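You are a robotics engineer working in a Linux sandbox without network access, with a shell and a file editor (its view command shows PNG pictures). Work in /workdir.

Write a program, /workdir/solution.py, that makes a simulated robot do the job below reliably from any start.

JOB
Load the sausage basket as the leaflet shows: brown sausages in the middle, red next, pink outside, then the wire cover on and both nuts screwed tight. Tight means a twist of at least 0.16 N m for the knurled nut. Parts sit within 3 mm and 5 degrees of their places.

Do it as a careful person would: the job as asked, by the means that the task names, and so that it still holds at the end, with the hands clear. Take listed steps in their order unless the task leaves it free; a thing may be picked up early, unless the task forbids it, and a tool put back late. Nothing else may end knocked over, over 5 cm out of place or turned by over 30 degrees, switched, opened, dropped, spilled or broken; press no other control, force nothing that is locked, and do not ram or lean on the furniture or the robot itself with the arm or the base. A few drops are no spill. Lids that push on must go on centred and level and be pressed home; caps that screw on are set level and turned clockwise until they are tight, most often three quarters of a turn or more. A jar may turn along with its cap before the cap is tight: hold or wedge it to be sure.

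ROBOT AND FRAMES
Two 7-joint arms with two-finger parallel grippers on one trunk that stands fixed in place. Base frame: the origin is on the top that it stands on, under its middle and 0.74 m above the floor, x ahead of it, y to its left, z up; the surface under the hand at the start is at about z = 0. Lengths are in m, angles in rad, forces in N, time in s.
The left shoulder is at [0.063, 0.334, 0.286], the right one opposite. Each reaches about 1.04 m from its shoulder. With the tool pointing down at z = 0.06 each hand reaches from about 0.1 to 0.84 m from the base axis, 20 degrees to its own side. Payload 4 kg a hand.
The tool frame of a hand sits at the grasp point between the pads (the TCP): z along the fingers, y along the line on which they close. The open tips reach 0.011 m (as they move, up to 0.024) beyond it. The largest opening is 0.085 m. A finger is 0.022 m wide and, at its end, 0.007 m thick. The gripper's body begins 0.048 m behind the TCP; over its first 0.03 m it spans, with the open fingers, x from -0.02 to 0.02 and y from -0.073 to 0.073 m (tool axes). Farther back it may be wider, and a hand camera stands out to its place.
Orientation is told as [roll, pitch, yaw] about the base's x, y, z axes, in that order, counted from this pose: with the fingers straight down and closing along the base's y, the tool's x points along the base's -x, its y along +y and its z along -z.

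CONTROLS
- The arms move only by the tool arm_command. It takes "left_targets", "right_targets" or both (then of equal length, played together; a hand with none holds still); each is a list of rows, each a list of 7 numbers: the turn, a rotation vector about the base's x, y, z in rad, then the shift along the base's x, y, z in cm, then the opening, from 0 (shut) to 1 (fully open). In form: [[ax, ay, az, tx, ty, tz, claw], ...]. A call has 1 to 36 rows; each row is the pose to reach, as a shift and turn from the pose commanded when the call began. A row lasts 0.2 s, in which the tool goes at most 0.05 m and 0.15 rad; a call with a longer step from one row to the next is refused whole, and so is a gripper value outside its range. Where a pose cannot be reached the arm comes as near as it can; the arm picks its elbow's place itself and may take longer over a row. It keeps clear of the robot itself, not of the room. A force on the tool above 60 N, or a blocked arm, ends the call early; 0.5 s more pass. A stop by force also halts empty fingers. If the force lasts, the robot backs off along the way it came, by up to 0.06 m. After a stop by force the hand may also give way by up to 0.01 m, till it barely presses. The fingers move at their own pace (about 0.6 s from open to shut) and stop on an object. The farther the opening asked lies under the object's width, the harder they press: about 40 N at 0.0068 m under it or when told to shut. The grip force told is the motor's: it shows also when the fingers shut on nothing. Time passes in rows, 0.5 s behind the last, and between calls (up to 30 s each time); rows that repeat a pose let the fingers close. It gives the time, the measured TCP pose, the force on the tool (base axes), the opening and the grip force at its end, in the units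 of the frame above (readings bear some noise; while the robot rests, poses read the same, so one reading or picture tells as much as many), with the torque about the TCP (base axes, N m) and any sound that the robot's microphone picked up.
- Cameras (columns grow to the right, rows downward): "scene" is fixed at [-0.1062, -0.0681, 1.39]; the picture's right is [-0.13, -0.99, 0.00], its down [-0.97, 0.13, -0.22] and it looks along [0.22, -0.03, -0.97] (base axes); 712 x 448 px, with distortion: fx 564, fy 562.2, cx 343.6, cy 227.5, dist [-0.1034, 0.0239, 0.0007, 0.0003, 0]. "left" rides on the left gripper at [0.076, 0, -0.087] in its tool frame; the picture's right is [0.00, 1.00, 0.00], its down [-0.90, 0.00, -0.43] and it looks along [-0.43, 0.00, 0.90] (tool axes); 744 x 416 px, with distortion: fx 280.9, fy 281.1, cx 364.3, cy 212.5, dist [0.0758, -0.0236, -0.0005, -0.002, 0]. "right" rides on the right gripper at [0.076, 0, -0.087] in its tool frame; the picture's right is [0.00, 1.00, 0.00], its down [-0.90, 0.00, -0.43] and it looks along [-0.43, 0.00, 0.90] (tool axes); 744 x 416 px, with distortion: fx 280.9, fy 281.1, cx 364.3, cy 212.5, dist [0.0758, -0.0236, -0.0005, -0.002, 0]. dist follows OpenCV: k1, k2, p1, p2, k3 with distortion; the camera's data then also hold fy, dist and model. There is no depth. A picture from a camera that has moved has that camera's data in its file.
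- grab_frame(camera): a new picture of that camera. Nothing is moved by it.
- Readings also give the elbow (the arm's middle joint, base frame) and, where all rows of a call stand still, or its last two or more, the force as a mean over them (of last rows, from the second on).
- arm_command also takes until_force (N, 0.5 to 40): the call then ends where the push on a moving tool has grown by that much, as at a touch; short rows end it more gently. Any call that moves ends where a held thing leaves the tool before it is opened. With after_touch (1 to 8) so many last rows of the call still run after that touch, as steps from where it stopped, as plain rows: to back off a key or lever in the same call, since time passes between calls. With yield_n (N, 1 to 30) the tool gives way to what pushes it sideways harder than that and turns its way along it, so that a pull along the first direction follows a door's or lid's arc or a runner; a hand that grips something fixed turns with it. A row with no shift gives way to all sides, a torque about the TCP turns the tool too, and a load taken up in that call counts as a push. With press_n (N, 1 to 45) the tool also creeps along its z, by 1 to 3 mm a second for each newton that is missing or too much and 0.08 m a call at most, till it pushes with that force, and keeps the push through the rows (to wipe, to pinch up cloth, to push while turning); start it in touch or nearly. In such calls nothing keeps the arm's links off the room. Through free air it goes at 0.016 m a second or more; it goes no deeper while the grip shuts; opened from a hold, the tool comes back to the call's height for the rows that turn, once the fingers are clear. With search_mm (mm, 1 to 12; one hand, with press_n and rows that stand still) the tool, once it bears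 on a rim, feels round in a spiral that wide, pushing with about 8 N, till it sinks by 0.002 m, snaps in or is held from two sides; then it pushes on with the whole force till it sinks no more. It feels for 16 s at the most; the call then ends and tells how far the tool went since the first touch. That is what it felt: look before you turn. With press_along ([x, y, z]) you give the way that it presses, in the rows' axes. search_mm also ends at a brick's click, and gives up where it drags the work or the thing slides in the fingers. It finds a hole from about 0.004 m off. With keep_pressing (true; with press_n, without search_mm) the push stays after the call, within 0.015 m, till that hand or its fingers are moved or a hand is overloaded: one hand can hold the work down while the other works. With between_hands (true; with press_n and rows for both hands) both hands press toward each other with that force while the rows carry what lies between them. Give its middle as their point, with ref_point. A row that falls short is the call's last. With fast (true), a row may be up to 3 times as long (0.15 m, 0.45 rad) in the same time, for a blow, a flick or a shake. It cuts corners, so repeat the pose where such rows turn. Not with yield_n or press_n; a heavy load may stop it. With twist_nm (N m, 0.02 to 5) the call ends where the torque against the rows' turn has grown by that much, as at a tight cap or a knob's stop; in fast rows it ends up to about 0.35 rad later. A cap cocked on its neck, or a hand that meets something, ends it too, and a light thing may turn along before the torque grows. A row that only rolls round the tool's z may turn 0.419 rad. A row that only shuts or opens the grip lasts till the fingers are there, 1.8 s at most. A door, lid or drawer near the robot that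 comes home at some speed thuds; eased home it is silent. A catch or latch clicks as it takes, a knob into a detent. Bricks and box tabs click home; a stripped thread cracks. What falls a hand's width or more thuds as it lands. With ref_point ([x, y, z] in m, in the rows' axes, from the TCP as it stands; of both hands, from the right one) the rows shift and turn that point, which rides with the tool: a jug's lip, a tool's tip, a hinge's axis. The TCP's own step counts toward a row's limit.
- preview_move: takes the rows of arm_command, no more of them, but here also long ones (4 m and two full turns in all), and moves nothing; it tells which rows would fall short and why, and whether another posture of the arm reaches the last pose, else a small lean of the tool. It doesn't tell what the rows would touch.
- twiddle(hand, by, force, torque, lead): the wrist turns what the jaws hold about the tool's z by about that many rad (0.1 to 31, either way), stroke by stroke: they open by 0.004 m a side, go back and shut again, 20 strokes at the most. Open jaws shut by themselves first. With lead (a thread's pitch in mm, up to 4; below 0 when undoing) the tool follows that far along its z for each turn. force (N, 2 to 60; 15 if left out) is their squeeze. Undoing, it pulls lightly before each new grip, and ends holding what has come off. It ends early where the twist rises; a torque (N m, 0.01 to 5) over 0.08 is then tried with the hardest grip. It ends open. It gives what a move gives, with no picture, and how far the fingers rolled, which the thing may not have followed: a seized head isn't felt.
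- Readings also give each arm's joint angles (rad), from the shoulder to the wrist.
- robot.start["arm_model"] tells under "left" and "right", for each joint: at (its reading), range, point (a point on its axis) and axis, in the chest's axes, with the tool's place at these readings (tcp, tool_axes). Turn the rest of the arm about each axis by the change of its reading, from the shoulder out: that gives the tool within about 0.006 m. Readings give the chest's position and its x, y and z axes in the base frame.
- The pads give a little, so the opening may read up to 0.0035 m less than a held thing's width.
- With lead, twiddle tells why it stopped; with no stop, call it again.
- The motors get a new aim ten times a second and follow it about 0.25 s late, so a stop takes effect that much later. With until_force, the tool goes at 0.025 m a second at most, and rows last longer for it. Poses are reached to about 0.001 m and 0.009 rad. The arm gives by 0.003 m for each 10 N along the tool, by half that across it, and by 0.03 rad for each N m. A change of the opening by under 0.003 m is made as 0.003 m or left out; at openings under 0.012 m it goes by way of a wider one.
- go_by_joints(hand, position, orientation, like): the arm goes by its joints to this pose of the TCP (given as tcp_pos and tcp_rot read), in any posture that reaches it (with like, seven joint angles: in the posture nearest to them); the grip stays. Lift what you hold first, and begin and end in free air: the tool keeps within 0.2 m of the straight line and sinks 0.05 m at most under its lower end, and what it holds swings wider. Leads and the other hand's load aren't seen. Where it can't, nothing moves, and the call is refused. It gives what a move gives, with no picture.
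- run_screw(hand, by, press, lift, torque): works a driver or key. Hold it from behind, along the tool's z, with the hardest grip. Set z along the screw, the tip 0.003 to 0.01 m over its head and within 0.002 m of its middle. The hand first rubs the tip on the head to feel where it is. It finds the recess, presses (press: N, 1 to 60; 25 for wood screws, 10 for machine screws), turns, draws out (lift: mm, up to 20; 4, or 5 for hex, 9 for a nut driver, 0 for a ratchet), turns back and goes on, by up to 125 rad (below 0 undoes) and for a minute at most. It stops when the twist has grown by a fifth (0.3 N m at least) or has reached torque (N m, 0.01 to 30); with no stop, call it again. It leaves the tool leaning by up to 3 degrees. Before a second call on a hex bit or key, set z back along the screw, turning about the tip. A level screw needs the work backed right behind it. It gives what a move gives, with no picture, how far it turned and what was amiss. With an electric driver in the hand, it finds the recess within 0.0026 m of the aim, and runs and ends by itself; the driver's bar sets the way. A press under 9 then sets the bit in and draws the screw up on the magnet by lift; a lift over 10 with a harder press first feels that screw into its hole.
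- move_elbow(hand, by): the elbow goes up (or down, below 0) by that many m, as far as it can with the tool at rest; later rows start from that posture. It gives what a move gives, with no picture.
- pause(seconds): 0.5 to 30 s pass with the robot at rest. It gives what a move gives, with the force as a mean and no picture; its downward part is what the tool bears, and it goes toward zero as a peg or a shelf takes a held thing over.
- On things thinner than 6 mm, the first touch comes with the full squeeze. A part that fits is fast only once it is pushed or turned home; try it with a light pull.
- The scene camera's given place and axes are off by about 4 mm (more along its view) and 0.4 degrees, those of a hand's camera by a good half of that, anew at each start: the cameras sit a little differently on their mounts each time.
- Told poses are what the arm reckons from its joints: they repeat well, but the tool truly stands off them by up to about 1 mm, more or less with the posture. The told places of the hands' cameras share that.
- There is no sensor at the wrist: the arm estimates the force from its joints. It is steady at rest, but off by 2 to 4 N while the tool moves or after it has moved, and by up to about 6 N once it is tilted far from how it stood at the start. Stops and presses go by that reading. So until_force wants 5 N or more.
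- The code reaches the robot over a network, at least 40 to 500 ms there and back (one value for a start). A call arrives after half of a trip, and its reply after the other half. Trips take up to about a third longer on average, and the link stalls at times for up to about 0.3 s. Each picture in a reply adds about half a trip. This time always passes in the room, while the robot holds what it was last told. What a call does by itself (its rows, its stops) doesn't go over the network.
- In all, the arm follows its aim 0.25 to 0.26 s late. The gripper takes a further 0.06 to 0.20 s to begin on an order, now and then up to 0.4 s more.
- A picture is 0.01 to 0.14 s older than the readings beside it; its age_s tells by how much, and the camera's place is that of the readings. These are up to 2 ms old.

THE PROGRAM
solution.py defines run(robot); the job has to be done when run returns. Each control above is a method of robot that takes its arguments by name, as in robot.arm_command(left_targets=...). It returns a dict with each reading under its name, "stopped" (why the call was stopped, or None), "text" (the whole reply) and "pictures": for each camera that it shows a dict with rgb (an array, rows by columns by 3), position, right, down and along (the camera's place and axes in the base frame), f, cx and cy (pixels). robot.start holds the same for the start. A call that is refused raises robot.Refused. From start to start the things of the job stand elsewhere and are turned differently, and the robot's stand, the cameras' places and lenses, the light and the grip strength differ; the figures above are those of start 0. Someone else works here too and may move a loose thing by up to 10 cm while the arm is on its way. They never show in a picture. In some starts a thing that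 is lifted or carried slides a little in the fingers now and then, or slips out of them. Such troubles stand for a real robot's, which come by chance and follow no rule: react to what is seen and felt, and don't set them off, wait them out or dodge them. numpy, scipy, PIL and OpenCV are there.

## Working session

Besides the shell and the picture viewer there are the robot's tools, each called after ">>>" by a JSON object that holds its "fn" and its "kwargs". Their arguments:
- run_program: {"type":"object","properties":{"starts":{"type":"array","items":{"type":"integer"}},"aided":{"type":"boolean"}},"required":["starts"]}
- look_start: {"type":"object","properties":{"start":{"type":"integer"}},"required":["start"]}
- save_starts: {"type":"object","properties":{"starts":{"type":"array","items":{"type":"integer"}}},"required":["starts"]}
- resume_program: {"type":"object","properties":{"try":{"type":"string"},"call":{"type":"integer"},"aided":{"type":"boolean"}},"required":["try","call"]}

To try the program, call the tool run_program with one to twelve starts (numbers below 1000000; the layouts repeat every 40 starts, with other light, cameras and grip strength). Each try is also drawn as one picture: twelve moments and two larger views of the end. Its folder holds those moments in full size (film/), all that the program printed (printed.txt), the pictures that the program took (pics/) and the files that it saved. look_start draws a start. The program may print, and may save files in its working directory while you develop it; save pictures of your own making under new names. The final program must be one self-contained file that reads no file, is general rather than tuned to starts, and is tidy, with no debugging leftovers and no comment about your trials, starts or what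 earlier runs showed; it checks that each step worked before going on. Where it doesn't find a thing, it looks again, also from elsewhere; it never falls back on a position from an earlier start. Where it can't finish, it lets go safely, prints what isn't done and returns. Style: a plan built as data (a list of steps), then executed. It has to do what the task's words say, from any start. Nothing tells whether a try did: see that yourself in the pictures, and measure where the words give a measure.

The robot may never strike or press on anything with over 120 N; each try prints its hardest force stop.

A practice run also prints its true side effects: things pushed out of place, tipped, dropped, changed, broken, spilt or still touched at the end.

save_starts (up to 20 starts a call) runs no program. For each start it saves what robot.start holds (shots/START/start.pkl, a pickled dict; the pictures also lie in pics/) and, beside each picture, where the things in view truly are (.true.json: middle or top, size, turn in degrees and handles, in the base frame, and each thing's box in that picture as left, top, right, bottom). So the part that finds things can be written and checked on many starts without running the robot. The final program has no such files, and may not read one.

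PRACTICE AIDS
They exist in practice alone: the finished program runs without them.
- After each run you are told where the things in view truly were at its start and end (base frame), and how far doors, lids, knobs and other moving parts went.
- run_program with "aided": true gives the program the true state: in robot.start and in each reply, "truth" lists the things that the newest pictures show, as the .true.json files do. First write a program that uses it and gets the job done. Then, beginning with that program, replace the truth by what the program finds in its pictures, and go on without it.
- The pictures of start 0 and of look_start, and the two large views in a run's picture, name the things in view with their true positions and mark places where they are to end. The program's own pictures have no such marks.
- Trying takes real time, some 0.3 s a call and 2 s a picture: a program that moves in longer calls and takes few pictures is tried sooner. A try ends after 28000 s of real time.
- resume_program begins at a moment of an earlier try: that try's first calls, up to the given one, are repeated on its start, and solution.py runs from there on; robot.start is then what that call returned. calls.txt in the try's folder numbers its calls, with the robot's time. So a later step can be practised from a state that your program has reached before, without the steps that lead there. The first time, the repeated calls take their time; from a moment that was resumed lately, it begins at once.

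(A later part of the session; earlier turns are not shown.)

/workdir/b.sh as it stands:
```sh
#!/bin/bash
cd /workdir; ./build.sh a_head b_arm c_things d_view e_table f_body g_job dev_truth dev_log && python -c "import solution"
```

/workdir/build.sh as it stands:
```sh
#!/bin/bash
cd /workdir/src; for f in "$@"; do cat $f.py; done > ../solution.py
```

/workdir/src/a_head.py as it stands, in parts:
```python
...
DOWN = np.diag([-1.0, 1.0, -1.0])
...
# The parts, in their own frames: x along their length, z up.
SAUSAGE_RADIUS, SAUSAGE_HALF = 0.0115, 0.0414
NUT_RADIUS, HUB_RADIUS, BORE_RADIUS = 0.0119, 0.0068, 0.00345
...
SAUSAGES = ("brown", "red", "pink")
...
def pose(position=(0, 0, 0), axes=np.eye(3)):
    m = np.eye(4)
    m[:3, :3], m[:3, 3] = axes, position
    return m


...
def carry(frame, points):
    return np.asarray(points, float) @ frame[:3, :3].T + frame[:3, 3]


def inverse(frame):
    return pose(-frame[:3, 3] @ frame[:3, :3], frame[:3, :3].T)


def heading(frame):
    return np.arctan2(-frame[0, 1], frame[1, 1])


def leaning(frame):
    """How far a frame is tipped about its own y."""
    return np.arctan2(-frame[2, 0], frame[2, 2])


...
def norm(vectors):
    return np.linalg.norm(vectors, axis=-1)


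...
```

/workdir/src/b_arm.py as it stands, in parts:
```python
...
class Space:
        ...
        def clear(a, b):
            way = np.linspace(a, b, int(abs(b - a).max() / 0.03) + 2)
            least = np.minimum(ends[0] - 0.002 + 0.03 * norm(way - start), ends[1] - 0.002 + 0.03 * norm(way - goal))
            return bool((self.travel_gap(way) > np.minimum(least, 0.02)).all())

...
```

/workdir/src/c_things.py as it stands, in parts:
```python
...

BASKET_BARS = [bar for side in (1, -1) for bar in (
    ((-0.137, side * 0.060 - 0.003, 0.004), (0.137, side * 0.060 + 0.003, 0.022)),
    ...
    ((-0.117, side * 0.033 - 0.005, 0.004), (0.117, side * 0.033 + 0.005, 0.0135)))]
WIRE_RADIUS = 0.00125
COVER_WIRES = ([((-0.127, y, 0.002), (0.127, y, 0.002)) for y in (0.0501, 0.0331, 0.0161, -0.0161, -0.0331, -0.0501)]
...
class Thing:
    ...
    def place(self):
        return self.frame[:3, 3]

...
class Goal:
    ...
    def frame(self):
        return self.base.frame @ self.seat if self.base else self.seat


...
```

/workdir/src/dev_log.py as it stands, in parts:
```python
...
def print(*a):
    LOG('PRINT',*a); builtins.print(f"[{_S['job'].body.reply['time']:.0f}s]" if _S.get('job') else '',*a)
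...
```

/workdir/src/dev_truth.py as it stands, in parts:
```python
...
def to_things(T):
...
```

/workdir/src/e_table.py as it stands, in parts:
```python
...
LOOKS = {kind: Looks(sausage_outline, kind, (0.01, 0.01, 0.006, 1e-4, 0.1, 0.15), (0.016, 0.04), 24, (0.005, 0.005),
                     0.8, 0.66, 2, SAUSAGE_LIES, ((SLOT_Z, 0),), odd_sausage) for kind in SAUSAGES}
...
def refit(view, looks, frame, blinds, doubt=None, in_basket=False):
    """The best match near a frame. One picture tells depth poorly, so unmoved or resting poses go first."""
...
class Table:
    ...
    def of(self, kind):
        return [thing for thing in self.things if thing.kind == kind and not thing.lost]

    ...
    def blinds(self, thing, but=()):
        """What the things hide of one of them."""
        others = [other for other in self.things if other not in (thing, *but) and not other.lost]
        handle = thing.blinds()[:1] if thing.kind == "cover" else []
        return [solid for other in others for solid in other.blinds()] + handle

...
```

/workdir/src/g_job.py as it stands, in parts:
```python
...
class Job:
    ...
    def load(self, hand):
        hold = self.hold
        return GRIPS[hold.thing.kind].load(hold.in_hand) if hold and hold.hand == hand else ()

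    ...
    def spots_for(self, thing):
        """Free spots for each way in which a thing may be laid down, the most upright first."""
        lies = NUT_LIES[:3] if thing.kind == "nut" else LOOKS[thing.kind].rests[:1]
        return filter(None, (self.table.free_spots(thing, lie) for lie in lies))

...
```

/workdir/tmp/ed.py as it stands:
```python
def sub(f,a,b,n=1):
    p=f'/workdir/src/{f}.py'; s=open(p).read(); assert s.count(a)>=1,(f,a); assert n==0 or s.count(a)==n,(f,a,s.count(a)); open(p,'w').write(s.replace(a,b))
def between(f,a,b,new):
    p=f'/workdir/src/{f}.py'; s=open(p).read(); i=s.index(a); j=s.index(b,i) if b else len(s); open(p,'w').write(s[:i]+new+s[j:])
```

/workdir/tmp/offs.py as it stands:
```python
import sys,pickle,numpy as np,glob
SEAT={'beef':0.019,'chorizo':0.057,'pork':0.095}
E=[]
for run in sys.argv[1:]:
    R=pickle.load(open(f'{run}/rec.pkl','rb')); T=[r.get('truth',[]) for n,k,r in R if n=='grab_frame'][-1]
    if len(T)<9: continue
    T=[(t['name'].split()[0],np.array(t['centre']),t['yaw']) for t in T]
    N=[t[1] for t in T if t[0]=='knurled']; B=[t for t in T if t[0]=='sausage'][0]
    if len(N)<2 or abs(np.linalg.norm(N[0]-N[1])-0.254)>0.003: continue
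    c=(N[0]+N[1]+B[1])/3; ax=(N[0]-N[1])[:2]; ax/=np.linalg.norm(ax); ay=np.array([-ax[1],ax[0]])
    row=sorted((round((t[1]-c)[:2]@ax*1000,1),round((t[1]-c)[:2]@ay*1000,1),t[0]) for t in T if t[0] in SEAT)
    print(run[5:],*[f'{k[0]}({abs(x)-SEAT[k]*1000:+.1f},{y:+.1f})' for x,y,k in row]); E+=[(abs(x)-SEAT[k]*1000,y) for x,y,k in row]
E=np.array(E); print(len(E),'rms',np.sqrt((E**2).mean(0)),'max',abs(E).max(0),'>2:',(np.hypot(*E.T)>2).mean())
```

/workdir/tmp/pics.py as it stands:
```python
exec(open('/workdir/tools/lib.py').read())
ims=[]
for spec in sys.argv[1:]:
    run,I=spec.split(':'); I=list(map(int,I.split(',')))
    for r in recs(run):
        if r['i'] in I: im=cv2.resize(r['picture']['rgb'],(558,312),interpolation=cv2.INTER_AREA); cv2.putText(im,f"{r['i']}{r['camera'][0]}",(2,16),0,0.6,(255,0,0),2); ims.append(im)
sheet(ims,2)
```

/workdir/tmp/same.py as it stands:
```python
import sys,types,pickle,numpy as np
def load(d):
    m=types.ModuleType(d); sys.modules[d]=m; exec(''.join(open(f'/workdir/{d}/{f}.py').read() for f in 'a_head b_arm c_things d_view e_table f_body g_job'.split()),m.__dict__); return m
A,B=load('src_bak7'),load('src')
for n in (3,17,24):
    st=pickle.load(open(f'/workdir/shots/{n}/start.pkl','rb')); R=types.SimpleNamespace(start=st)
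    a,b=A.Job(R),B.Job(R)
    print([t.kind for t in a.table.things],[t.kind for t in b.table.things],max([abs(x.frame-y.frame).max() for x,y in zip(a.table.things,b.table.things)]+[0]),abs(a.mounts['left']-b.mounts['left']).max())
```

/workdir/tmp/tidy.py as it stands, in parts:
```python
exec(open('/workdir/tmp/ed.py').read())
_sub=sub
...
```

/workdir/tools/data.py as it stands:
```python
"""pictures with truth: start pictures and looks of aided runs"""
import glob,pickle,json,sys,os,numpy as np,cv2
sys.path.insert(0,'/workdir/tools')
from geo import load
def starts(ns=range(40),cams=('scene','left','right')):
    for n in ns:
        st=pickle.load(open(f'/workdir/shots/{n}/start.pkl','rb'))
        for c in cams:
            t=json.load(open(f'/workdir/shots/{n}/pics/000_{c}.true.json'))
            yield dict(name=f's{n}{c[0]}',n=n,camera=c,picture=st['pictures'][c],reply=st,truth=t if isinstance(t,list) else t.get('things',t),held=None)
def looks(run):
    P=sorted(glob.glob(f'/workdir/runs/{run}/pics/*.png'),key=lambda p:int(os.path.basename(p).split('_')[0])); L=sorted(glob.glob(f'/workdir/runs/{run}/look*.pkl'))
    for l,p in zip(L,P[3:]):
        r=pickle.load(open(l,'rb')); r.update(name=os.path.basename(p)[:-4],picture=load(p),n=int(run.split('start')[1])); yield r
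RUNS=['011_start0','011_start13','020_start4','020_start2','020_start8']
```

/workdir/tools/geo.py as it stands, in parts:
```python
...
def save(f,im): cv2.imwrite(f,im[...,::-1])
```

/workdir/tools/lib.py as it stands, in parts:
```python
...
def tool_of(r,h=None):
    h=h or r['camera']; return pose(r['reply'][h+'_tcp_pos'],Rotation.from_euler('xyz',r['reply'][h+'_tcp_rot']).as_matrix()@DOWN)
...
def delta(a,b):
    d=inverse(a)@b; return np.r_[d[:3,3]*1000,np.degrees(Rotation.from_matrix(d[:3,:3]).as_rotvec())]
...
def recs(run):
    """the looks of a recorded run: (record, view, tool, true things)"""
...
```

```bash
cd /workdir; export OMP_NUM_THREADS=1; cat > tmp/bars.py <<'E'
exec(open('/workdir/tools/lib.py').read())
import glob
def bars(yi,yo,lo,hi,xi,xo,eh,ii,io):
    out=[]
    for s in (1,-1):
        for b in (((-xo,s*yi,lo),(xo,s*yo,hi)),((s*xi,-yi,lo),(s*xo,yi,eh)),((-xi,s*ii,lo),(xi,s*io,13.5))): out.append(tuple(map(tuple,np.sort(np.array(b)/1000,0))))
    return out
V=[bars(57,63,4,22,117,137,12.5,28,38),bars(56,63,5,22.8,116.3,137,12.7,28.3,37.8),bars(56,63,5.3,23,116,137,13,28,38)]
out=[]
for run in sorted(os.path.basename(p) for p in glob.glob('/workdir/runs/03[567]_*'))[int(sys.argv[1])::2]:
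    for r in recs(run):
        things=to_things(r['truth'])[0]; B=[t for t in things if t.kind=='basket']
        if not B: continue
        t=B[0]; T=tool_of(r); held=[u for u in things if u is not t and norm(u.place-carry(T,0.015*Z))<0.025 and u.place[2]>0.04 and r['reply'][r['camera']+'_opening']<0.027]
        cat=0 if held and held[0].kind in SAUSAGES and T[2,3]<0.09 else 1 if held and held[0].kind=='nut' and T[2,3]<0.12 else 2 if 0.19<T[2,3]<0.27 and not held and r['i']%2 else -1
        if cat<0 or norm((T[:3,3]-t.place)[:2])>0.15: continue
        v=r['view'](); bl=r['bl']+[s for u in things if u is not t for s in u.blinds()]; row=[cat,np.degrees(leaning(T@pose(axes=DOWN)))]
        eye=carry(inverse(t.frame),v.eye); row+=list(eye*1000)
        for BASKET_BARS in V:
            m=refit(v,LOOKS['basket'],t.frame,bl,0.0013); row+=[m.agreement,*delta(t.frame,m.frame)[[0,1,2,5]]*(np.sign(eye[0]),np.sign(eye[1]),1,1)]
        out.append(row)
np.save(f'tmp/bars{sys.argv[1]}.npy',np.array(out))
E
(python tmp/bars.py 0 & python tmp/bars.py 1; wait) 2>&1 | tail -5; cat > tmp/bars2.py <<'E'
import numpy as np; np.set_printoptions(precision=2,suppress=True,linewidth=200)
A=np.vstack([np.load(f'tmp/bars{i}.npy') for i in (0,1)]); A=A[A[:,5]>0.5]
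for cat in range(3):
  for lo,hi in((0,25),(25,55),(55,200)):
    q=(A[:,0]==cat)&(abs(A[:,3])>lo)&(abs(A[:,3])<=hi)
    if q.sum()>5: print(cat,lo,q.sum(),*[f'| a{A[q,5+5*k].mean():.2f} m{A[q,6+5*k:9+5*k].mean(0)} s{A[q,6+5*k:8+5*k].std(0)}' for k in range((A.shape[1]-5)//5)])
E
python tmp/bars2.py
```

```text
0 0 60 | a0.74 m[-0.34  0.15 -0.12] s[0.47 0.72] | a0.76 m[-0.21  0.24 -0.23] s[0.45 0.72] | a0.76 m[-0.19  0.26 -0.31] s[0.44 0.72]
0 25 49 | a0.75 m[-0.33 -0.13 -0.24] s[0.61 0.52] | a0.77 m[-0.14  0.23 -0.27] s[0.56 0.53] | a0.77 m[-0.14  0.21 -0.39] s[0.57 0.52]
0 55 84 | a0.75 m[-0.46 -0.62 -0.17] s[0.53 0.73] | a0.78 m[-0.24 -0.12 -0.21] s[0.49 0.65] | a0.77 m[-0.26 -0.12 -0.34] s[0.5  0.66]
1 0 27 | a0.74 m[-0.6   0.    0.05] s[0.58 0.71] | a0.73 m[-0.4   0.02 -0.16] s[0.6  0.69] | a0.74 m[-0.41  0.05 -0.21] s[0.62 0.68]
1 25 26 | a0.68 m[-0.99 -0.41 -0.08] s[0.63 0.59] | a0.68 m[-0.67 -0.22 -0.21] s[0.62 0.55] | a0.68 m[-0.61 -0.23 -0.23] s[0.62 0.56]
1 55 14 | a0.71 m[-0.28 -0.89 -0.07] s[0.75 0.58] | a0.71 m[ 0.09 -0.32 -0.11] s[0.66 0.57] | a0.70 m[ 0.15 -0.31 -0.12] s[0.68 0.55]
2 0 75 | a0.74 m[ 0.01 -0.21 -0.29] s[0.83 1.01] | a0.76 m[ 0.08 -0.14 -0.09] s[0.81 1.02] | a0.75 m[ 0.02 -0.14 -0.15] s[1.07 1.02]
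2 25 72 | a0.72 m[ 0.01 -0.24 -0.51] s[0.78 0.95] | a0.74 m[ 0.1  -0.04 -0.24] s[0.74 0.95] | a0.74 m[ 0.13 -0.04 -0.29] s[0.73 0.94]
2 55 84 | a0.75 m[-0.06 -0.44 -0.33] s[0.73 0.81] | a0.75 m[-0.03  0.03  0.01] s[0.7  0.85] | a0.75 m[-0.02  0.05 -0.09] s[0.72 0.84]
```

```bash
cd /workdir; export OMP_NUM_THREADS=1; python - <<'E'
exec(open('/workdir/tmp/ed.py').read())
between('c_things','BASKET_BARS =','WIRE_RADIUS =','''BASKET_BARS = [np.sort(bar, 0) for side in (1, -1) for bar in (     # rails, end bars and racks, each by two corners
    ((-0.137, side * 0.056, 0.005), (0.137, side * 0.063, 0.0228)),
    ((side * 0.1163, -0.056, 0.005), (side * 0.137, 0.056, 0.0127)),
    ((-0.1163, side * 0.0283, 0.005), (0.1163, side * 0.0378, 0.0135)))]
''')
sub('a_head','0.0115, 0.0414','0.0115, 0.0417')
E
./b.sh; python tmp/same.py
```

```text
['cover', 'red', 'nut', 'brown'] ['cover', 'red', 'nut', 'brown'] 0.0960275121048701 1.0557527074794848e-14
['basket', 'cover', 'pink', 'nut'] ['basket', 'cover', 'pink', 'nut'] 0.002010794731315657 7.917874255553015e-15
['cover', 'brown', 'red', 'pink'] ['cover', 'brown', 'red', 'pink'] 0.0019371612529942813 8.440730753234149e-15
```

>>> {"fn": "run_program", "kwargs": {"starts": [117,118,119,121,129,136,143,145,149,151,156,133], "aided": true}}

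```text
start 117: the program ran to its end; ended at 1043 s after 443 calls; force stops 0; side effects: none; picture: runs/039_start117/film.png
truly, at the start (base frame, m): sausage basket middle [0.23, -0.256, 0.026], turned -89.0 degrees; pork sausage middle [0.407, -0.084, 0.012], turned 129.0 degrees; chorizo sausage middle [0.188, 0.005, 0.02], turned -133.0 degrees; beef sausage middle [0.271, -0.015, 0.02], turned -9.0 degrees; beef sausage middle [0.272, -0.532, 0.02], turned 11.0 degrees; chorizo sausage middle [0.205, -0.523, 0.02], turned -175.0 degrees; pork sausage middle [0.153, -0.543, 0.02], turned 1.0 degrees; wire cover middle [0.384, -0.285, 0.022], turned -89.0 degrees; knurled nut middle [0.408, -0.117, 0.008], turned 105.0 degrees; knurled nut middle [0.435, -0.478, 0.008], turned 176.0 degrees; leaflet middle [0.587, -0.155, 0.133], turned -89.0 degrees; courgette slice middle [0.406, 0.128, 0.022], turned -130.0 degrees; meat board middle [0.213, -0.537, 0.004], turned -84.0 degrees; corn wheel middle [0.406, 0.203, 0.023], turned -170.0 degrees; corn wheel middle [0.33, 0.128, 0.023], turned 110.0 degrees; meat board middle [0.271, -0.015, 0.004], turned -99.0 degrees
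truly, at the end (base frame, m): sausage basket middle [0.228, -0.256, 0.026], turned -88.0 degrees; pork sausage middle [0.226, -0.161, 0.026], turned 92.0 degrees; chorizo sausage middle [0.227, -0.199, 0.026], turned -89.0 degrees; beef sausage middle [0.227, -0.237, 0.026], turned 92.0 degrees; beef sausage middle [0.229, -0.274, 0.026], turned -88.0 degrees; chorizo sausage middle [0.23, -0.313, 0.026], turned 92.0 degrees; pork sausage middle [0.232, -0.351, 0.026], turned 92.0 degrees; wire cover middle [0.228, -0.256, 0.061], turned -88.0 degrees; knurled nut middle [0.224, -0.129, 0.051], turned -129.0 degrees; knurled nut middle [0.233, -0.383, 0.051], turned 133.0 degrees
[276s] relay pink
[308s] set_down pink
[457s] relay nut
[475s] the nut is not where it was
[483s] relay nut
[518s] set_down nut
[1043s] looks 67 cpu 131

start 118: the program ran to its end; ended at 1040 s after 448 calls; force stops 0; side effects: none; picture: runs/039_start118/film.png
truly, at the start (base frame, m): sausage basket middle [0.268, -0.066, 0.026], turned -94.0 degrees; pork sausage middle [0.341, 0.213, 0.02], turned 170.0 degrees; chorizo sausage middle [0.235, 0.255, 0.02], turned 80.0 degrees; beef sausage middle [0.128, 0.038, 0.012], turned -177.0 degrees; beef sausage middle [0.395, -0.301, 0.02], turned 20.0 degrees; chorizo sausage middle [0.338, -0.317, 0.02], turned 15.0 degrees; pork sausage middle [0.28, -0.333, 0.02], turned 10.0 degrees; wire cover middle [0.415, -0.07, 0.022], turned -90.0 degrees; knurled nut middle [0.45, 0.211, 0.008], turned -124.0 degrees; knurled nut middle [0.568, -0.333, 0.008], turned -109.0 degrees; courgette slice middle [0.406, 0.328, 0.022], turned -130.0 degrees; corn wheel middle [0.33, 0.328, 0.023], turned 110.0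 degrees; meat board middle [0.252, 0.192, 0.004], turned -95.0 degrees; leaflet middle [0.596, -0.075, 0.133], turned -86.0 degrees; corn wheel middle [0.406, 0.403, 0.023], turned -170.0 degrees; onion slice middle [0.254, 0.328, 0.02], turned -10.0 degrees
truly, at the end (base frame, m): sausage basket middle [0.268, -0.065, 0.026], turned -94.0 degrees; pork sausage middle [0.262, -0.16, 0.026], turned -94.0 degrees; chorizo sausage middle [0.271, -0.008, 0.026], turned -94.0 degrees; beef sausage middle [0.268, -0.046, 0.026], turned 86.0 degrees; beef sausage middle [0.266, -0.084, 0.026], turned 86.0 degrees; chorizo sausage middle [0.262, -0.123, 0.026], turned 86.0 degrees; pork sausage middle [0.274, 0.029, 0.026], turned -94.0 degrees; wire cover middle [0.267, -0.065, 0.061], turned -94.0 degrees; knurled nut middle [0.276, 0.061, 0.051], turned -179.0 degrees; knurled nut middle [0.259, -0.192, 0.051], turned -71.0 degrees
[157s] stopped in row 5 (right hand): the held thing left the tool; the commanded pose is now the measured one
[158s] the red is not in the fingers
[404s] relay nut
[440s] set_down nut
[483s] stopped in row 4 (left hand): the held thing left the tool; the commanded pose is now the measured one
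[484s] the nut is not in the fingers
[496s] relay nut
[524s] the nut is not where it was
[527s] relay nut
[572s] set_down nut
[581s] stopped (right hand): the held thing left the tool; the commanded pose is now the measured one
[582s] the nut is not in the fingers
[1039s] looks 72 cpu 153

start 119: the program ran to its end; ended at 906 s after 386 calls; force stops 0; side effects: none; picture: runs/039_start119/film.png
truly, at the start (base frame, m): sausage basket middle [0.263, -0.175, 0.026], turned -84.0 degrees; pork sausage middle [0.441, 0.04, 0.012], turned 165.0 degrees; chorizo sausage middle [0.199, 0.092, 0.02], turned 175.0 degrees; beef sausage middle [0.063, -0.161, 0.012], turned -178.0 degrees; beef sausage middle [0.357, -0.43, 0.02], turned 6.0 degrees; chorizo sausage middle [0.297, -0.431, 0.02], turned 1.0 degrees; pork sausage middle [0.237, -0.432, 0.02], turned -4.0 degrees; wire cover middle [0.411, -0.188, 0.022], turned -90.0 degrees; knurled nut middle [0.528, 0.122, 0.008], turned -53.0 degrees; knurled nut middle [0.433, -0.425, 0.008], turned 47.0 degrees; leaflet middle [0.593, -0.132, 0.133], turned -91.0 degrees; meat board middle [0.29, 0.064, 0.004], turned -88.0 degrees; meat board middle [0.297, -0.431, 0.004], turned -89.0 degrees; courgette slice middle [0.406, 0.228, 0.022], turned -130.0 degrees; corn wheel middle [0.33, 0.228, 0.023], turned 110.0 degrees; onion slice middle [0.254, 0.228, 0.02], turned -10.0 degrees
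truly, at the end (base frame, m): sausage basket middle [0.263, -0.177, 0.026], turned -85.0 degrees; pork sausage middle [0.254, -0.082, 0.026], turned 95.0 degrees; chorizo sausage middle [0.257, -0.12, 0.026], turned 95.0 degrees; beef sausage middle [0.26, -0.158, 0.026], turned -84.0 degrees; beef sausage middle [0.264, -0.195, 0.026], turned -85.0 degrees; chorizo sausage middle [0.269, -0.233, 0.026], turned -84.0 degrees; pork sausage middle [0.272, -0.271, 0.026], turned -85.0 degrees; wire cover middle [0.263, -0.177, 0.061], turned -85.0 degrees; knurled nut middle [0.251, -0.05, 0.051], turned -103.0 degrees; knurled nut middle [0.274, -0.303, 0.051], turned -2.0 degrees
[88s] no clear way for the arm
[131s] stopped (left hand): the held thing left the tool; the commanded pose is now the measured one
[132s] the brown is not in the fingers
[906s] looks 62 cpu 140

start 121: the program ran to its end; ended at 939 s after 384 calls; force stops 0; side effects: none; picture: runs/039_start121/film.png
truly, at the start (base frame, m): sausage basket middle [0.254, -0.169, 0.026], turned -90.0 degrees; pork sausage middle [0.421, 0.091, 0.012], turned 133.0 degrees; chorizo sausage middle [0.131, 0.159, 0.012], turned -35.0 degrees; beef sausage middle [0.216, 0.044, 0.02], turned 72.0 degrees; beef sausage middle [0.316, -0.417, 0.02], turned 1.0 degrees; chorizo sausage middle [0.256, -0.413, 0.02], turned -4.0 degrees; pork sausage middle [0.196, -0.409, 0.02], turned -9.0 degrees; wire cover middle [0.395, -0.187, 0.022], turned -89.0 degrees; knurled nut middle [0.44, -0.02, 0.008], turned -85.0 degrees; knurled nut middle [0.441, -0.434, 0.008], turned 85.0 degrees; leaflet middle [0.6, -0.126, 0.133], turned -88.0 degrees; meat board middle [0.256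, -0.413, 0.004], turned -94.0 degrees; meat board middle [0.246, 0.077, 0.004], turned -76.0 degrees; courgette slice middle [0.406, 0.228, 0.022], turned -130.0 degrees; corn wheel middle [0.33, 0.228, 0.023], turned 110.0 degrees; onion slice middle [0.254, 0.228, 0.02], turned -10.0 degrees
truly, at the end (base frame, m): sausage basket middle [0.254, -0.169, 0.026], turned -90.0 degrees; pork sausage middle [0.255, -0.074, 0.026], turned 90.0 degrees; chorizo sausage middle [0.254, -0.112, 0.026], turned 90.0 degrees; beef sausage middle [0.254, -0.149, 0.026], turned 90.0 degrees; beef sausage middle [0.255, -0.187, 0.026], turned -90.0 degrees; chorizo sausage middle [0.254, -0.225, 0.026], turned -90.0 degrees; pork sausage middle [0.254, -0.263, 0.026], turned -90.0 degrees; wire cover middle [0.254, -0.169, 0.061], turned -90.0 degrees; knurled nut middle [0.255, -0.042, 0.051], turned -125.0 degrees; knurled nut middle [0.254, -0.296, 0.051], turned 41.0 degrees
[200s] the red is not where it was
[234s] the red is not where it was
[263s] stopped in row 5 (right hand): the held thing left the tool; the commanded pose is now the measured one
[264s] the red is not in the fingers
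[939s] looks 63 cpu 87

start 129: the program ran to its end; ended at 1073 s after 470 calls; force stops 0; side effects: none; picture: runs/039_start129/film.png
truly, at the start (base frame, m): sausage basket middle [0.246, -0.272, 0.026], turned -77.0 degrees; pork sausage middle [0.531, -0.039, 0.012], turned -86.0 degrees; chorizo sausage middle [0.183, -0.061, 0.017], turned 108.0 degrees; beef sausage middle [0.291, -0.007, 0.02], turned 4.0 degrees; beef sausage middle [0.436, -0.508, 0.012], turned -148.0 degrees; chorizo sausage middle [0.286, -0.522, 0.02], turned 3.0 degrees; pork sausage middle [0.226, -0.525, 0.02], turned -2.0 degrees; wire cover middle [0.413, -0.273, 0.022], turned -87.0 degrees; knurled nut middle [0.111, 0.012, 0.008], turned -164.0 degrees; meat board middle [0.291, -0.007, 0.004], turned -86.0 degrees; courgette slice middle [0.406, 0.128, 0.022], turned -130.0 degrees; corn wheel middle [0.33, 0.128, 0.023], turned 110.0 degrees; leaflet middle [0.596, -0.285, 0.133], turned -90.0 degrees; onion slice middle [0.254, 0.128, 0.02], turned -10.0 degrees; meat board middle [0.286, -0.522, 0.004], turned -87.0 degrees; corn wheel middle [0.406, 0.203, 0.023], turned -170.0 degrees
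truly, at the end (base frame, m): sausage basket middle [0.246, -0.271, 0.026], turned -78.0 degrees; pork sausage middle [0.267, -0.364, 0.026], turned 103.0 degrees; chorizo sausage middle [0.234, -0.215, 0.026], turned 102.0 degrees; beef sausage middle [0.241, -0.253, 0.026], turned 102.0 degrees; beef sausage middle [0.25, -0.29, 0.026], turned 102.0 degrees; chorizo sausage middle [0.258, -0.327, 0.026], turned -78.0 degrees; pork sausage middle [0.225, -0.178, 0.026], turned -78.0 degrees; wire cover middle [0.246, -0.271, 0.061], turned -78.0 degrees; knurled nut middle [0.219, -0.147, 0.051], turned -140.0 degrees; knurled nut middle [0.274, -0.395, 0.051], turned 18.0 degrees
[338s] stopped (right hand): the held thing left the tool; the commanded pose is now the measured one
[339s] the pink is not in the fingers
[378s] stopped in row 5 (right hand): the held thing left the tool; the commanded pose is now the measured one
[379s] the pink is not in the fingers
[417s] stopped in row 5 (right hand): the held thing left the tool; the commanded pose is now the measured one
[418s] the pink is not in the fingers
[477s] stopped in row 4 (right hand): the held thing left the tool; the commanded pose is now the measured one
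[478s] the pink is not in the fingers
[1073s] looks 74 cpu 138

start 136: the program ran to its end; ended at 872 s after 377 calls; force stops 0; side effects: none; picture: runs/039_start136/film.png
truly, at the start (base frame, m): sausage basket middle [0.236, -0.063, 0.026], turned -82.0 degrees; pork sausage middle [0.297, 0.171, 0.02], turned -16.0 degrees; chorizo sausage middle [0.168, 0.249, 0.02], turned 162.0 degrees; beef sausage middle [0.238, 0.183, 0.02], turned -11.0 degrees; beef sausage middle [0.395, -0.305, 0.02], turned 160.0 degrees; chorizo sausage middle [0.311, -0.323, 0.02], turned 7.0 degrees; pork sausage middle [0.256, -0.301, 0.02], turned 5.0 degrees; wire cover middle [0.413, -0.089, 0.022], turned -89.0 degrees; knurled nut middle [0.398, 0.133, 0.008], turned -102.0 degrees; knurled nut middle [0.551, -0.344, 0.008], turned -64.0 degrees; leaflet middle [0.597, -0.07, 0.133], turned -85.0 degrees; meat board middle [0.311, -0.323, 0.004], turned -83.0 degrees; courgette slice middle [0.406, 0.328, 0.022], turned -130.0 degrees
truly, at the end (base frame, m): sausage basket middle [0.236, -0.065, 0.026], turned -82.0 degrees; pork sausage middle [0.222, 0.029, 0.026], turned -81.0 degrees; chorizo sausage middle [0.227, -0.009, 0.026], turned -82.0 degrees; beef sausage middle [0.233, -0.046, 0.026], turned 99.0 degrees; beef sausage middle [0.238, -0.085, 0.026], turned 98.0 degrees; chorizo sausage middle [0.245, -0.122, 0.026], turned -82.0 degrees; pork sausage middle [0.249, -0.159, 0.026], turned -82.0 degrees; wire cover middle [0.235, -0.065, 0.061], turned -82.0 degrees; knurled nut middle [0.217, 0.06, 0.051], turned -126.0 degrees; knurled nut middle [0.254, -0.191, 0.051], turned -47.0 degrees
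[872s] looks 53 cpu 99

start 143: the program ran to its end; ended at 1078 s after 464 calls; force stops 0; side effects: none; picture: runs/039_start143/film.png
truly, at the start (base frame, m): sausage basket middle [0.221, -0.265, 0.026], turned -96.0 degrees; pork sausage middle [0.427, 0.013, 0.012], turned -104.0 degrees; chorizo sausage middle [0.136, 0.086, 0.016], turned -14.0 degrees; beef sausage middle [0.217, -0.006, 0.02], turned 3.0 degrees; beef sausage middle [0.449, -0.449, 0.012], turned -113.0 degrees; chorizo sausage middle [0.294, -0.538, 0.02], turned 88.0 degrees; pork sausage middle [0.028, -0.488, 0.012], turned -170.0 degrees; wire cover middle [0.37, -0.253, 0.022], turned -91.0 degrees; knurled nut middle [0.403, -0.066, 0.008], turned 73.0 degrees; knurled nut middle [0.469, -0.55, 0.008], turned 147.0 degrees; meat board middle [0.285, -0.508, 0.004], turned -90.0 degrees; corn wheel middle [0.33, 0.128, 0.023], turned 110.0 degrees; courgette slice middle [0.406, 0.128, 0.022], turned -130.0 degrees; meat board middle [0.217, -0.006, 0.004], turned -87.0 degrees; onion slice middle [0.254, 0.128, 0.02], turned -10.0 degrees; leaflet middle [0.614, -0.27, 0.133], turned -90.0 degrees
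truly, at the end (base frame, m): sausage basket middle [0.221, -0.264, 0.026], turned -96.0 degrees; pork sausage middle [0.23, -0.17, 0.026], turned 84.0 degrees; chorizo sausage middle [0.226, -0.207, 0.026], turned 84.0 degrees; beef sausage middle [0.223, -0.244, 0.026], turned -74.0 degrees; beef sausage middle [0.219, -0.283, 0.026], turned -96.0 degrees; chorizo sausage middle [0.215, -0.322, 0.026], turned 84.0 degrees; pork sausage middle [0.21, -0.358, 0.026], turned 84.0 degrees; wire cover middle [0.221, -0.264, 0.061], turned -96.0 degrees; knurled nut middle [0.233, -0.138, 0.051], turned 20.0 degrees; knurled nut middle [0.208, -0.39, 0.051], turned 34.0 degrees
[90s] the brown is not where it was
[399s] relay pink
[404s] no clear way for the arm
[408s] relay pink
[451s] set_down pink
[451s] no clear way for the arm
[455s] no clear way for the arm
[455s] no clear way for the arm
[1078s] looks 60 cpu 144

start 145: the program ran to its end; ended at 867 s after 376 calls; force stops 0; side effects: none; picture: runs/039_start145/film.png
truly, at the start (base frame, m): sausage basket middle [0.24, -0.573, 0.026], turned -85.0 degrees; pork sausage middle [0.44, -0.274, 0.012], turned 119.0 degrees; chorizo sausage middle [0.209, -0.382, 0.02], turned -110.0 degrees; beef sausage middle [0.299, -0.334, 0.02], turned -1.0 degrees; beef sausage middle [0.291, -0.839, 0.02], turned 5.0 degrees; chorizo sausage middle [0.231, -0.84, 0.02], turned 0.0 degrees; pork sausage middle [0.119, -0.812, 0.016], turned 44.0 degrees; wire cover middle [0.416, -0.616, 0.022], turned -84.0 degrees; knurled nut middle [0.29, -0.235, 0.008], turned -92.0 degrees; knurled nut middle [0.469, -0.819, 0.008], turned 57.0 degrees; leaflet middle [0.614, 0.105, 0.133],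 turned -90.0 degrees; onion slice middle [0.406, -0.022, 0.02], turned 150.0 degrees; corn wheel middle [0.406, -0.097, 0.023], turned -170.0 degrees; courgette slice middle [0.406, -0.172, 0.022], turned -130.0 degrees; courgette slice middle [0.33, -0.022, 0.022], turned 30.0 degrees; onion slice middle [0.33, -0.097, 0.02], turned 70.0 degrees
truly, at the end (base frame, m): sausage basket middle [0.241, -0.573, 0.026], turned -85.0 degrees; pork sausage middle [0.25, -0.667, 0.026], turned 95.0 degrees; chorizo sausage middle [0.235, -0.515, 0.026], turned -85.0 degrees; beef sausage middle [0.239, -0.554, 0.026], turned -85.0 degrees; beef sausage middle [0.242, -0.591, 0.026], turned -85.0 degrees; chorizo sausage middle [0.245, -0.63, 0.026], turned -85.0 degrees; pork sausage middle [0.232, -0.479, 0.026], turned -85.0 degrees; wire cover middle [0.24, -0.573, 0.061], turned 95.0 degrees; knurled nut middle [0.229, -0.446, 0.051], turned -141.0 degrees; knurled nut middle [0.252, -0.699, 0.051], turned -4.0 degrees
[867s] looks 53 cpu 88

start 149: the program ran to its end; ended at 876 s after 372 calls; force stops 0; side effects: none; picture: runs/039_start149/film.png
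truly, at the start (base frame, m): sausage basket middle [0.241, -0.455, 0.026], turned -89.0 degrees; pork sausage middle [0.261, -0.185, 0.02], turned -166.0 degrees; chorizo sausage middle [0.092, -0.149, 0.012], turned 12.0 degrees; beef sausage middle [0.209, -0.2, 0.02], turned 3.0 degrees; beef sausage middle [0.378, -0.713, 0.02], turned -4.0 degrees; chorizo sausage middle [0.297, -0.733, 0.02], turned 14.0 degrees; pork sausage middle [0.116, -0.655, 0.012], turned 26.0 degrees; wire cover middle [0.415, -0.47, 0.022], turned -90.0 degrees; knurled nut middle [0.381, -0.278, 0.008], turned 166.0 degrees; knurled nut middle [0.572, -0.693, 0.008], turned -21.0 degrees; corn wheel middle [0.406, 0.003, 0.023], turned -170.0 degrees; courgette slice middle [0.406, -0.072, 0.022], turned -130.0 degrees; onion slice middle [0.33, 0.003, 0.02], turned 70.0 degrees; corn wheel middle [0.33, -0.072, 0.023], turned 110.0 degrees; vegetable board middle [0.33, 0.003, 0.004], turned -90.0 degrees; onion slice middle [0.406, 0.078, 0.02], turned 150.0 degrees
truly, at the end (base frame, m): sausage basket middle [0.241, -0.456, 0.026], turned -89.0 degrees; pork sausage middle [0.242, -0.551, 0.026], turned 91.0 degrees; chorizo sausage middle [0.24, -0.398, 0.026], turned 91.0 degrees; beef sausage middle [0.24, -0.437, 0.026], turned -89.0 degrees; beef sausage middle [0.241, -0.475, 0.026], turned -89.0 degrees; chorizo sausage middle [0.241, -0.514, 0.026], turned -89.0 degrees; pork sausage middle [0.241, -0.361, 0.026], turned 90.0 degrees; wire cover middle [0.242, -0.456, 0.061], turned 91.0 degrees; knurled nut middle [0.242, -0.583, 0.051], turned 86.0 degrees; knurled nut middle [0.24, -0.329, 0.051], turned 145.0 degrees
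[876s] looks 55 cpu 116

start 151: the program ran to its end; ended at 948 s after 423 calls; force stops 0; side effects: none; picture: runs/039_start151/film.png
truly, at the start (base frame, m): sausage basket middle [0.226, -0.028, 0.026], turned -86.0 degrees; pork sausage middle [0.353, 0.249, 0.02], turned -162.0 degrees; chorizo sausage middle [0.235, 0.235, 0.02], turned -169.0 degrees; beef sausage middle [0.088, 0.102, 0.012], turned -50.0 degrees; beef sausage middle [0.398, -0.207, 0.012], turned -91.0 degrees; chorizo sausage middle [0.235, -0.258, 0.02], turned 0.0 degrees; pork sausage middle [0.062, -0.178, 0.012], turned -138.0 degrees; wire cover middle [0.365, -0.02, 0.022], turned -90.0 degrees; knurled nut middle [0.414, 0.16, 0.008], turned -132.0 degrees; knurled nut middle [0.421, -0.289, 0.008], turned 119.0 degrees; leaflet middle [0.564, -0.02, 0.133], turned -90.0 degrees; meat board middle [0.287, 0.218, 0.004], turned -90.0 degrees; meat board middle [0.235, -0.258, 0.004], turned -90.0 degrees; courgette slice middle [0.356, 0.378, 0.022], turned -130.0 degrees; corn wheel middle [0.28, 0.378, 0.023], turned 110.0 degrees; corn wheel middle [0.356, 0.453, 0.023], turned -170.0 degrees
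truly, at the end (base frame, m): sausage basket middle [0.226, -0.029, 0.026], turned -86.0 degrees; pork sausage middle [0.219, 0.065, 0.026], turned 94.0 degrees; chorizo sausage middle [0.222, 0.027, 0.026], turned 94.0 degrees; beef sausage middle [0.223, -0.01, 0.026], turned -86.0 degrees; beef sausage middle [0.227, -0.047, 0.026], turned 94.0 degrees; chorizo sausage middle [0.23, -0.086, 0.026], turned -86.0 degrees; pork sausage middle [0.232, -0.123, 0.026], turned 94.0 degrees; wire cover middle [0.225, -0.029, 0.061], turned -86.0 degrees; knurled nut middle [0.217, 0.098, 0.051], turned -158.0 degrees; knurled nut middle [0.235, -0.156, 0.051], turned 67.0 degrees
[78s] stopped in row 4 (left hand): the held thing left the tool; the commanded pose is now the measured one
[79s] the brown is not in the fingers
[948s] looks 67 cpu 120

start 156: the program ran to its end; ended at 657 s after 262 calls; force stops 0; side effects: none; picture: runs/039_start156/film.png
truly, at the start (base frame, m): sausage basket middle [0.211, -0.327, 0.026], turned -88.0 degrees; pork sausage middle [0.309, -0.029, 0.02], turned -12.0 degrees; chorizo sausage middle [0.044, -0.207, 0.012], turned 125.0 degrees; beef sausage middle [0.244, -0.069, 0.02], turned 6.0 degrees; beef sausage middle [0.263, -0.595, 0.02], turned 2.0 degrees; chorizo sausage middle [0.203, -0.592, 0.02], turned -3.0 degrees; wire cover middle [0.365, -0.32, 0.022], turned -90.0 degrees; knurled nut middle [0.405, -0.099, 0.008], turned -18.0 degrees; knurled nut middle [0.497, -0.524, 0.008], turned 169.0 degrees; courgette slice middle [0.356, 0.078, 0.022], turned -130.0 degrees; meat board middle [0.244, -0.069, 0.004], turned -84.0 degrees; corn wheel middle [0.28, 0.078, 0.023],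 turned 110.0 degrees; leaflet middle [0.545, -0.258, 0.133], turned -91.0 degrees; corn wheel middle [0.356, 0.153, 0.023], turned -170.0 degrees; onion slice middle [0.204, 0.078, 0.02], turned -10.0 degrees; onion slice middle [0.28, 0.153, 0.02], turned 70.0 degrees
truly, at the end (base frame, m): sausage basket middle [0.211, -0.326, 0.026], turned -88.0 degrees; pork sausage middle [0.208, -0.232, 0.026], turned 92.0 degrees; chorizo sausage middle [0.209, -0.268, 0.026], turned 92.0 degrees; beef sausage middle [0.211, -0.307, 0.026], turned 92.0 degrees; beef sausage middle [0.212, -0.344, 0.026], turned -88.0 degrees; chorizo sausage middle [0.212, -0.383, 0.026], turned -102.0 degrees; pork sausage middle [0.213, -0.421, 0.026], turned -88.0 degrees; wire cover middle [0.211, -0.326, 0.061], turned -88.0 degrees; knurled nut middle [0.405, -0.099, 0.008], turned -18.0 degrees; knurled nut middle [0.497, -0.524, 0.008], turned 169.0 degrees
[252s] the red is not where it was
[360s] relay pink
[390s] set_down pink
[515s] relay nut
[515s] no hand gets at the nut
[524s] relay nut
[524s] no hand gets at the nut
[540s] relay nut
[540s] no hand gets at the nut
[549s] relay nut
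[549s] no hand gets at the nut
[557s] relay nut
[557s] no hand gets at the nut
[565s] relay nut
[565s] no hand gets at the nut
[573s] relay nut
[573s] no hand gets at the nut
[581s] relay nut
[581s] no hand gets at the nut
[596s] relay nut
[596s] no hand gets at the nut
[603s] relay nut
[603s] no hand gets at the nut
[610s] relay nut
[610s] no hand gets at the nut
[618s] relay nut
[618s] no hand gets at the nut
[627s] relay nut
[627s] no hand gets at the nut
[634s] relay nut
[634s] no hand gets at the nut
[641s] relay nut
[641s] no hand gets at the nut
[657s] Not done: nuts started on the studs
[657s] Not done: nuts screwed tight
[657s] looks 60 cpu 178

start 133: the program ran to its end; ended at 891 s after 381 calls; force stops 0; side effects: none; picture: runs/039_start133/film.png
truly, at the start (base frame, m): sausage basket middle [0.223, -0.462, 0.026], turned -82.0 degrees; pork sausage middle [0.412, -0.218, 0.012], turned -168.0 degrees; chorizo sausage middle [0.204, -0.169, 0.02], turned 38.0 degrees; beef sausage middle [0.28, -0.215, 0.02], turned 0.0 degrees; beef sausage middle [0.267, -0.735, 0.02], turned -5.0 degrees; chorizo sausage middle [0.208, -0.725, 0.02], turned -10.0 degrees; pork sausage middle [0.131, -0.683, 0.02], turned 145.0 degrees; wire cover middle [0.397, -0.535, 0.022], turned -90.0 degrees; knurled nut middle [0.457, -0.216, 0.008], turned 69.0 degrees; knurled nut middle [0.424, -0.737, 0.008], turned 34.0 degrees; corn wheel middle [0.406, 0.003, 0.023], turned -170.0 degrees; courgette slice middle [0.406, -0.072, 0.022], turned -130.0 degrees; meat board middle [0.208, -0.725, 0.004], turned -100.0 degrees; leaflet middle [0.614, 0.205, 0.133], turned -90.0 degrees; onion slice middle [0.406, 0.078, 0.02], turned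 150.0 degrees; corn wheel middle [0.33, -0.072, 0.023], turned 110.0 degrees
truly, at the end (base frame, m): sausage basket middle [0.223, -0.462, 0.026], turned -82.0 degrees; pork sausage middle [0.235, -0.555, 0.026], turned 98.0 degrees; chorizo sausage middle [0.215, -0.407, 0.026], turned 98.0 degrees; beef sausage middle [0.225, -0.481, 0.026], turned -82.0 degrees; beef sausage middle [0.22, -0.442, 0.026], turned -82.0 degrees; chorizo sausage middle [0.23, -0.519, 0.026], turned -82.0 degrees; pork sausage middle [0.21, -0.368, 0.026], turned 98.0 degrees; wire cover middle [0.222, -0.463, 0.061], turned -82.0 degrees; knurled nut middle [0.239, -0.588, 0.051], turned 28.0 degrees; knurled nut middle [0.206, -0.336, 0.051], turned -10.0 degrees
[891s] looks 54 cpu 89
```

```bash
cd /workdir; export OMP_NUM_THREADS=1; python tools/endstate.py runs/039*; python tmp/offs.py $(ls -d runs/039_* | grep -v 156) | tail -1; grep -n -E "look|PRINT|LOSE|take" runs/039_start156/log.txt | sed -n '1,6p;58,76p' | cut -c1-190; python tmp/pics.py 039_start156:1,2,44,45
```

```text
runs/039_start117 OK  9 max 1.3 mm 1 deg
runs/039_start118 OK  9 max 2.5 mm 0 deg chor+[ 1.3 -2.1  0. ]
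runs/039_start119 OK  9 max 1.3 mm 1 deg
runs/039_start121 OK  9 max 1.5 mm 0 deg
runs/039_start129 OK  9 max 1.0 mm 1 deg
runs/039_start133 OK  9 max 1.6 mm 0 deg
runs/039_start136 OK  9 max 1.4 mm 1 deg
runs/039_start143 BAD 9 max 1.7 mm 22 deg
runs/039_start145 OK  9 max 1.5 mm 0 deg
runs/039_start149 OK  9 max 1.1 mm 1 deg
runs/039_start151 OK  9 max 1.6 mm 0 deg
runs/039_start156 BAD 9 max 292.6 mm 14 deg pork+[-0.  -2.1  0. ] knur-[ 91.3 203.7 -43.5] knur+[ 83.3 277.1 -43.5]
66 rms [0.61545745 0.62740447] max [1.5 1.8] >2: 0.015151515151515152
1:  look0 l t0 z0.27 miss['basket', 'brown', 'red', 'pink'] co(-0.4,-0.1,-0.4,-0.2°)
2:  look0 r t0 z0.34 miss['basket', 'brown', 'red', 'pink'] co(-0.9,1.9,0.1,-0.4°)
3:  look1 r t41 z0.28 miss['brown', 'red'] co(-0.1,1.5,0.4,-0.4°) ba(-0.2,1.2,0.6,-0.5°)
4:  look2 r t64 z0.31 miss[] co(-1.8,-0.7,0.4,-0.3°) ba(-2.1,-1.3,0.5,-0.4°)
5:  look3 r t73 z0.25 miss[] co(-1.4,0.8,0.3,-0.6°) ba(-1.4,0.6,0.1,-0.6°)
7:  look4 l t85 z0.14 miss[] br(0.2,-0.3,-0.7,-0.3°)
106:  look44 l t485 z0.17 miss[] co*(-0.7,-0.4,1.7,0.2°) ba(-0.5,-0.9,-0.2,-0.5°)
108:  look45 l t487 z0.11 miss[] co*(-0.3,-0.2,1.3,0.2°) ba(-0.5,-0.1,0.3,-0.3°)
111:  look46 r t515 z0.21 miss[] co(-2.2,-0.0,0.8,-0.3°) ba(-2.3,-1.0,0.7,-0.3°)
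113:PRINT relay nut
114:PRINT no hand gets at the nut
115:  look47 r t524 z0.21 miss[] co(-1.5,0.3,0.5,-0.4°) ba(-1.3,0.1,0.7,-0.5°)
117:PRINT relay nut
118:PRINT no hand gets at the nut
119:  look48 r t540 z0.24 miss[] co(-1.2,0.3,-0.3,-0.4°) ba(-1.2,0.5,-0.2,-0.5°)
121:PRINT relay nut
122:PRINT no hand gets at the nut
123:  look49 r t549 z0.23 miss[] co(-0.6,1.2,0.2,-0.3°) ba(-0.2,1.2,0.4,-0.4°)
125:PRINT relay nut
126:PRINT no hand gets at the nut
127:  look50 r t557 z0.25 miss[] co(-0.8,0.9,-0.4,-0.4°) ba(-0.5,1.2,-0.5,-0.5°)
129:PRINT relay nut
130:PRINT no hand gets at the nut
131:  look51 r t565 z0.23 miss[] co(-1.4,0.2,0.0,-0.4°) ba(-1.4,0.3,-0.5,-0.5°)
133:PRINT relay nut
```

View /workdir/tmp/g.png

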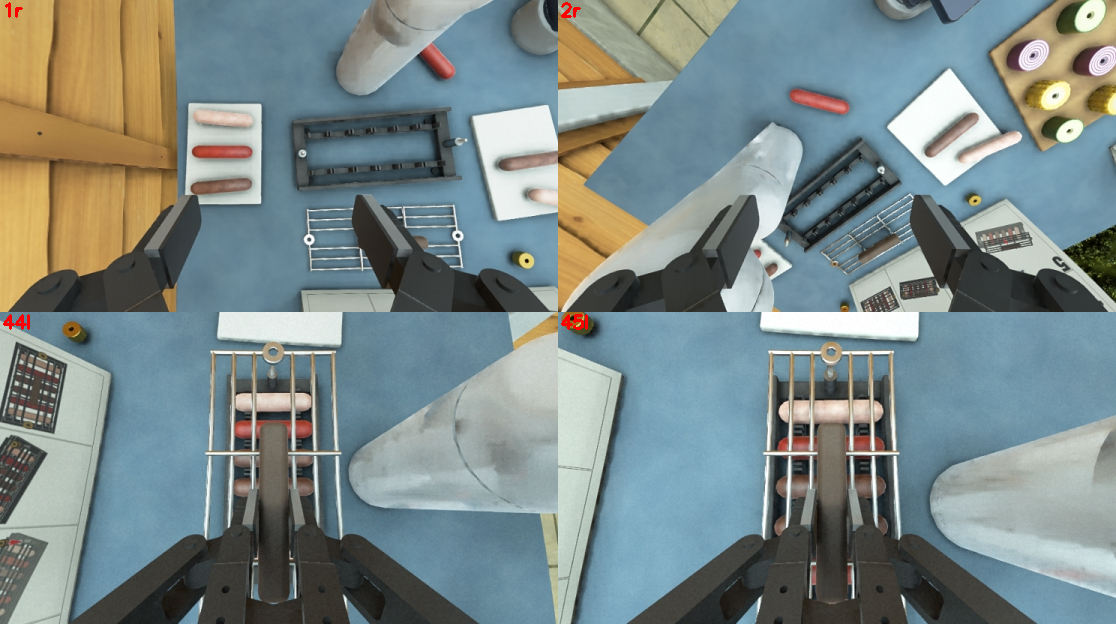

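```bash
cd /workdir; export OMP_NUM_THREADS=1; cat > tools/replay.py <<'E'
"""replays a recorded run through the program and pickles the job at the n-th printed trouble that holds a text: replay.py run text [n]"""
import sys,pickle,types,builtins
sys.path.insert(0,'/workdir/tmp')
open('/workdir/tmp/prog.py','w').write(''.join(open(f'/workdir/src/{f}.py').read() for f in 'a_head b_arm c_things d_view e_table f_body g_job'.split()))
import prog
run,text,n=sys.argv[1],sys.argv[2],int(sys.argv[3]) if len(sys.argv)>3 else 1
R=pickle.load(open(f'/workdir/runs/{run}/rec.pkl','rb'))
class Fake:
    class Refused(Exception): pass
    start=R[0][2]; i=0
    def __getattr__(s,name):
        def f(**k):
            Fake.i+=1; nm,kk,rep=R[Fake.i]; assert nm==name,(Fake.i,nm,name)
            if isinstance(rep,str): raise s.Refused(rep)
            return rep
        return f
jobs=[]; init=prog.Job.__init__
def keep(s,r): jobs.append(s); init(s,r)
prog.Job.__init__=keep
def pr(*a):
    global n
    builtins.print(Fake.i,*a); n-=text in str(a[0])
    if n==0:
        j=jobs[0]; j.robot=j.body.robot=types.SimpleNamespace(start=R[0][2]); j.step=None; j.tries.clear(); pickle.dump(j,open(f'/workdir/tmp/job_{run}.pkl','wb')); sys.exit()
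prog.print=pr
prog.run(Fake())
E
(python tools/replay.py 039_start156 "no hand" & python tools/replay.py 039_start143 "no clear" 2; wait) 2>&1 | tail; cat > tools/job.py <<'E'
import sys,pickle,time; sys.path.insert(0,'/workdir/tmp')
open('/workdir/tmp/prog.py','w').write(''.join(open(f'/workdir/src/{f}.py').read() for f in 'a_head b_arm c_things d_view e_table f_body g_job'.split()))
from prog import *
import prog
np.set_printoptions(precision=3,suppress=True,linewidth=200)
def load(run): return pickle.load(open(f'/workdir/tmp/job_{run}.pkl','rb'))
E
cat > tmp/t.py <<'E'
exec(open('/workdir/tools/job.py').read())
j=load('039_start156'); T=j.table
print(T.edge,T.leaflet.frame[:3,3],np.degrees(heading(T.leaflet.frame)),T.leaflet.doubt)
for t in T.things: print(t.kind,t.place,t.fallen,t.placed,t.frame[2,2].round(2))
print([len(s) for s in j.spots_for(T.of('nut')[0])],j.tried)
E
python tmp/t.py
```

```text
98 the red is not where it was
228 no hand gets at the nut
21 the brown is not where it was
166 no clear way for the arm
186 no clear way for the arm
-0.6750000000000111 [ 0.449 -0.257  0.004] -1.1266818770102376 0.002024437864218407
cover [ 0.209 -0.326  0.04 ] False True 1.0
pink [ 0.206 -0.232  0.025] False True 1.0
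nut [ 0.404 -0.099  0.008] False False 1.0
nut [0.679 0.059 0.01 ] True False 0.75
basket [ 0.209 -0.327  0.001] False False 1.0
brown [ 0.209 -0.345  0.026] False True 1.0
pink [ 0.211 -0.422  0.027] False True 1.0
brown [ 0.208 -0.307  0.025] False True 1.0
red [ 0.207 -0.269  0.026] False True 1.0
red [ 0.21  -0.384  0.026] False True 1.0
[40, 40, 40] []
```

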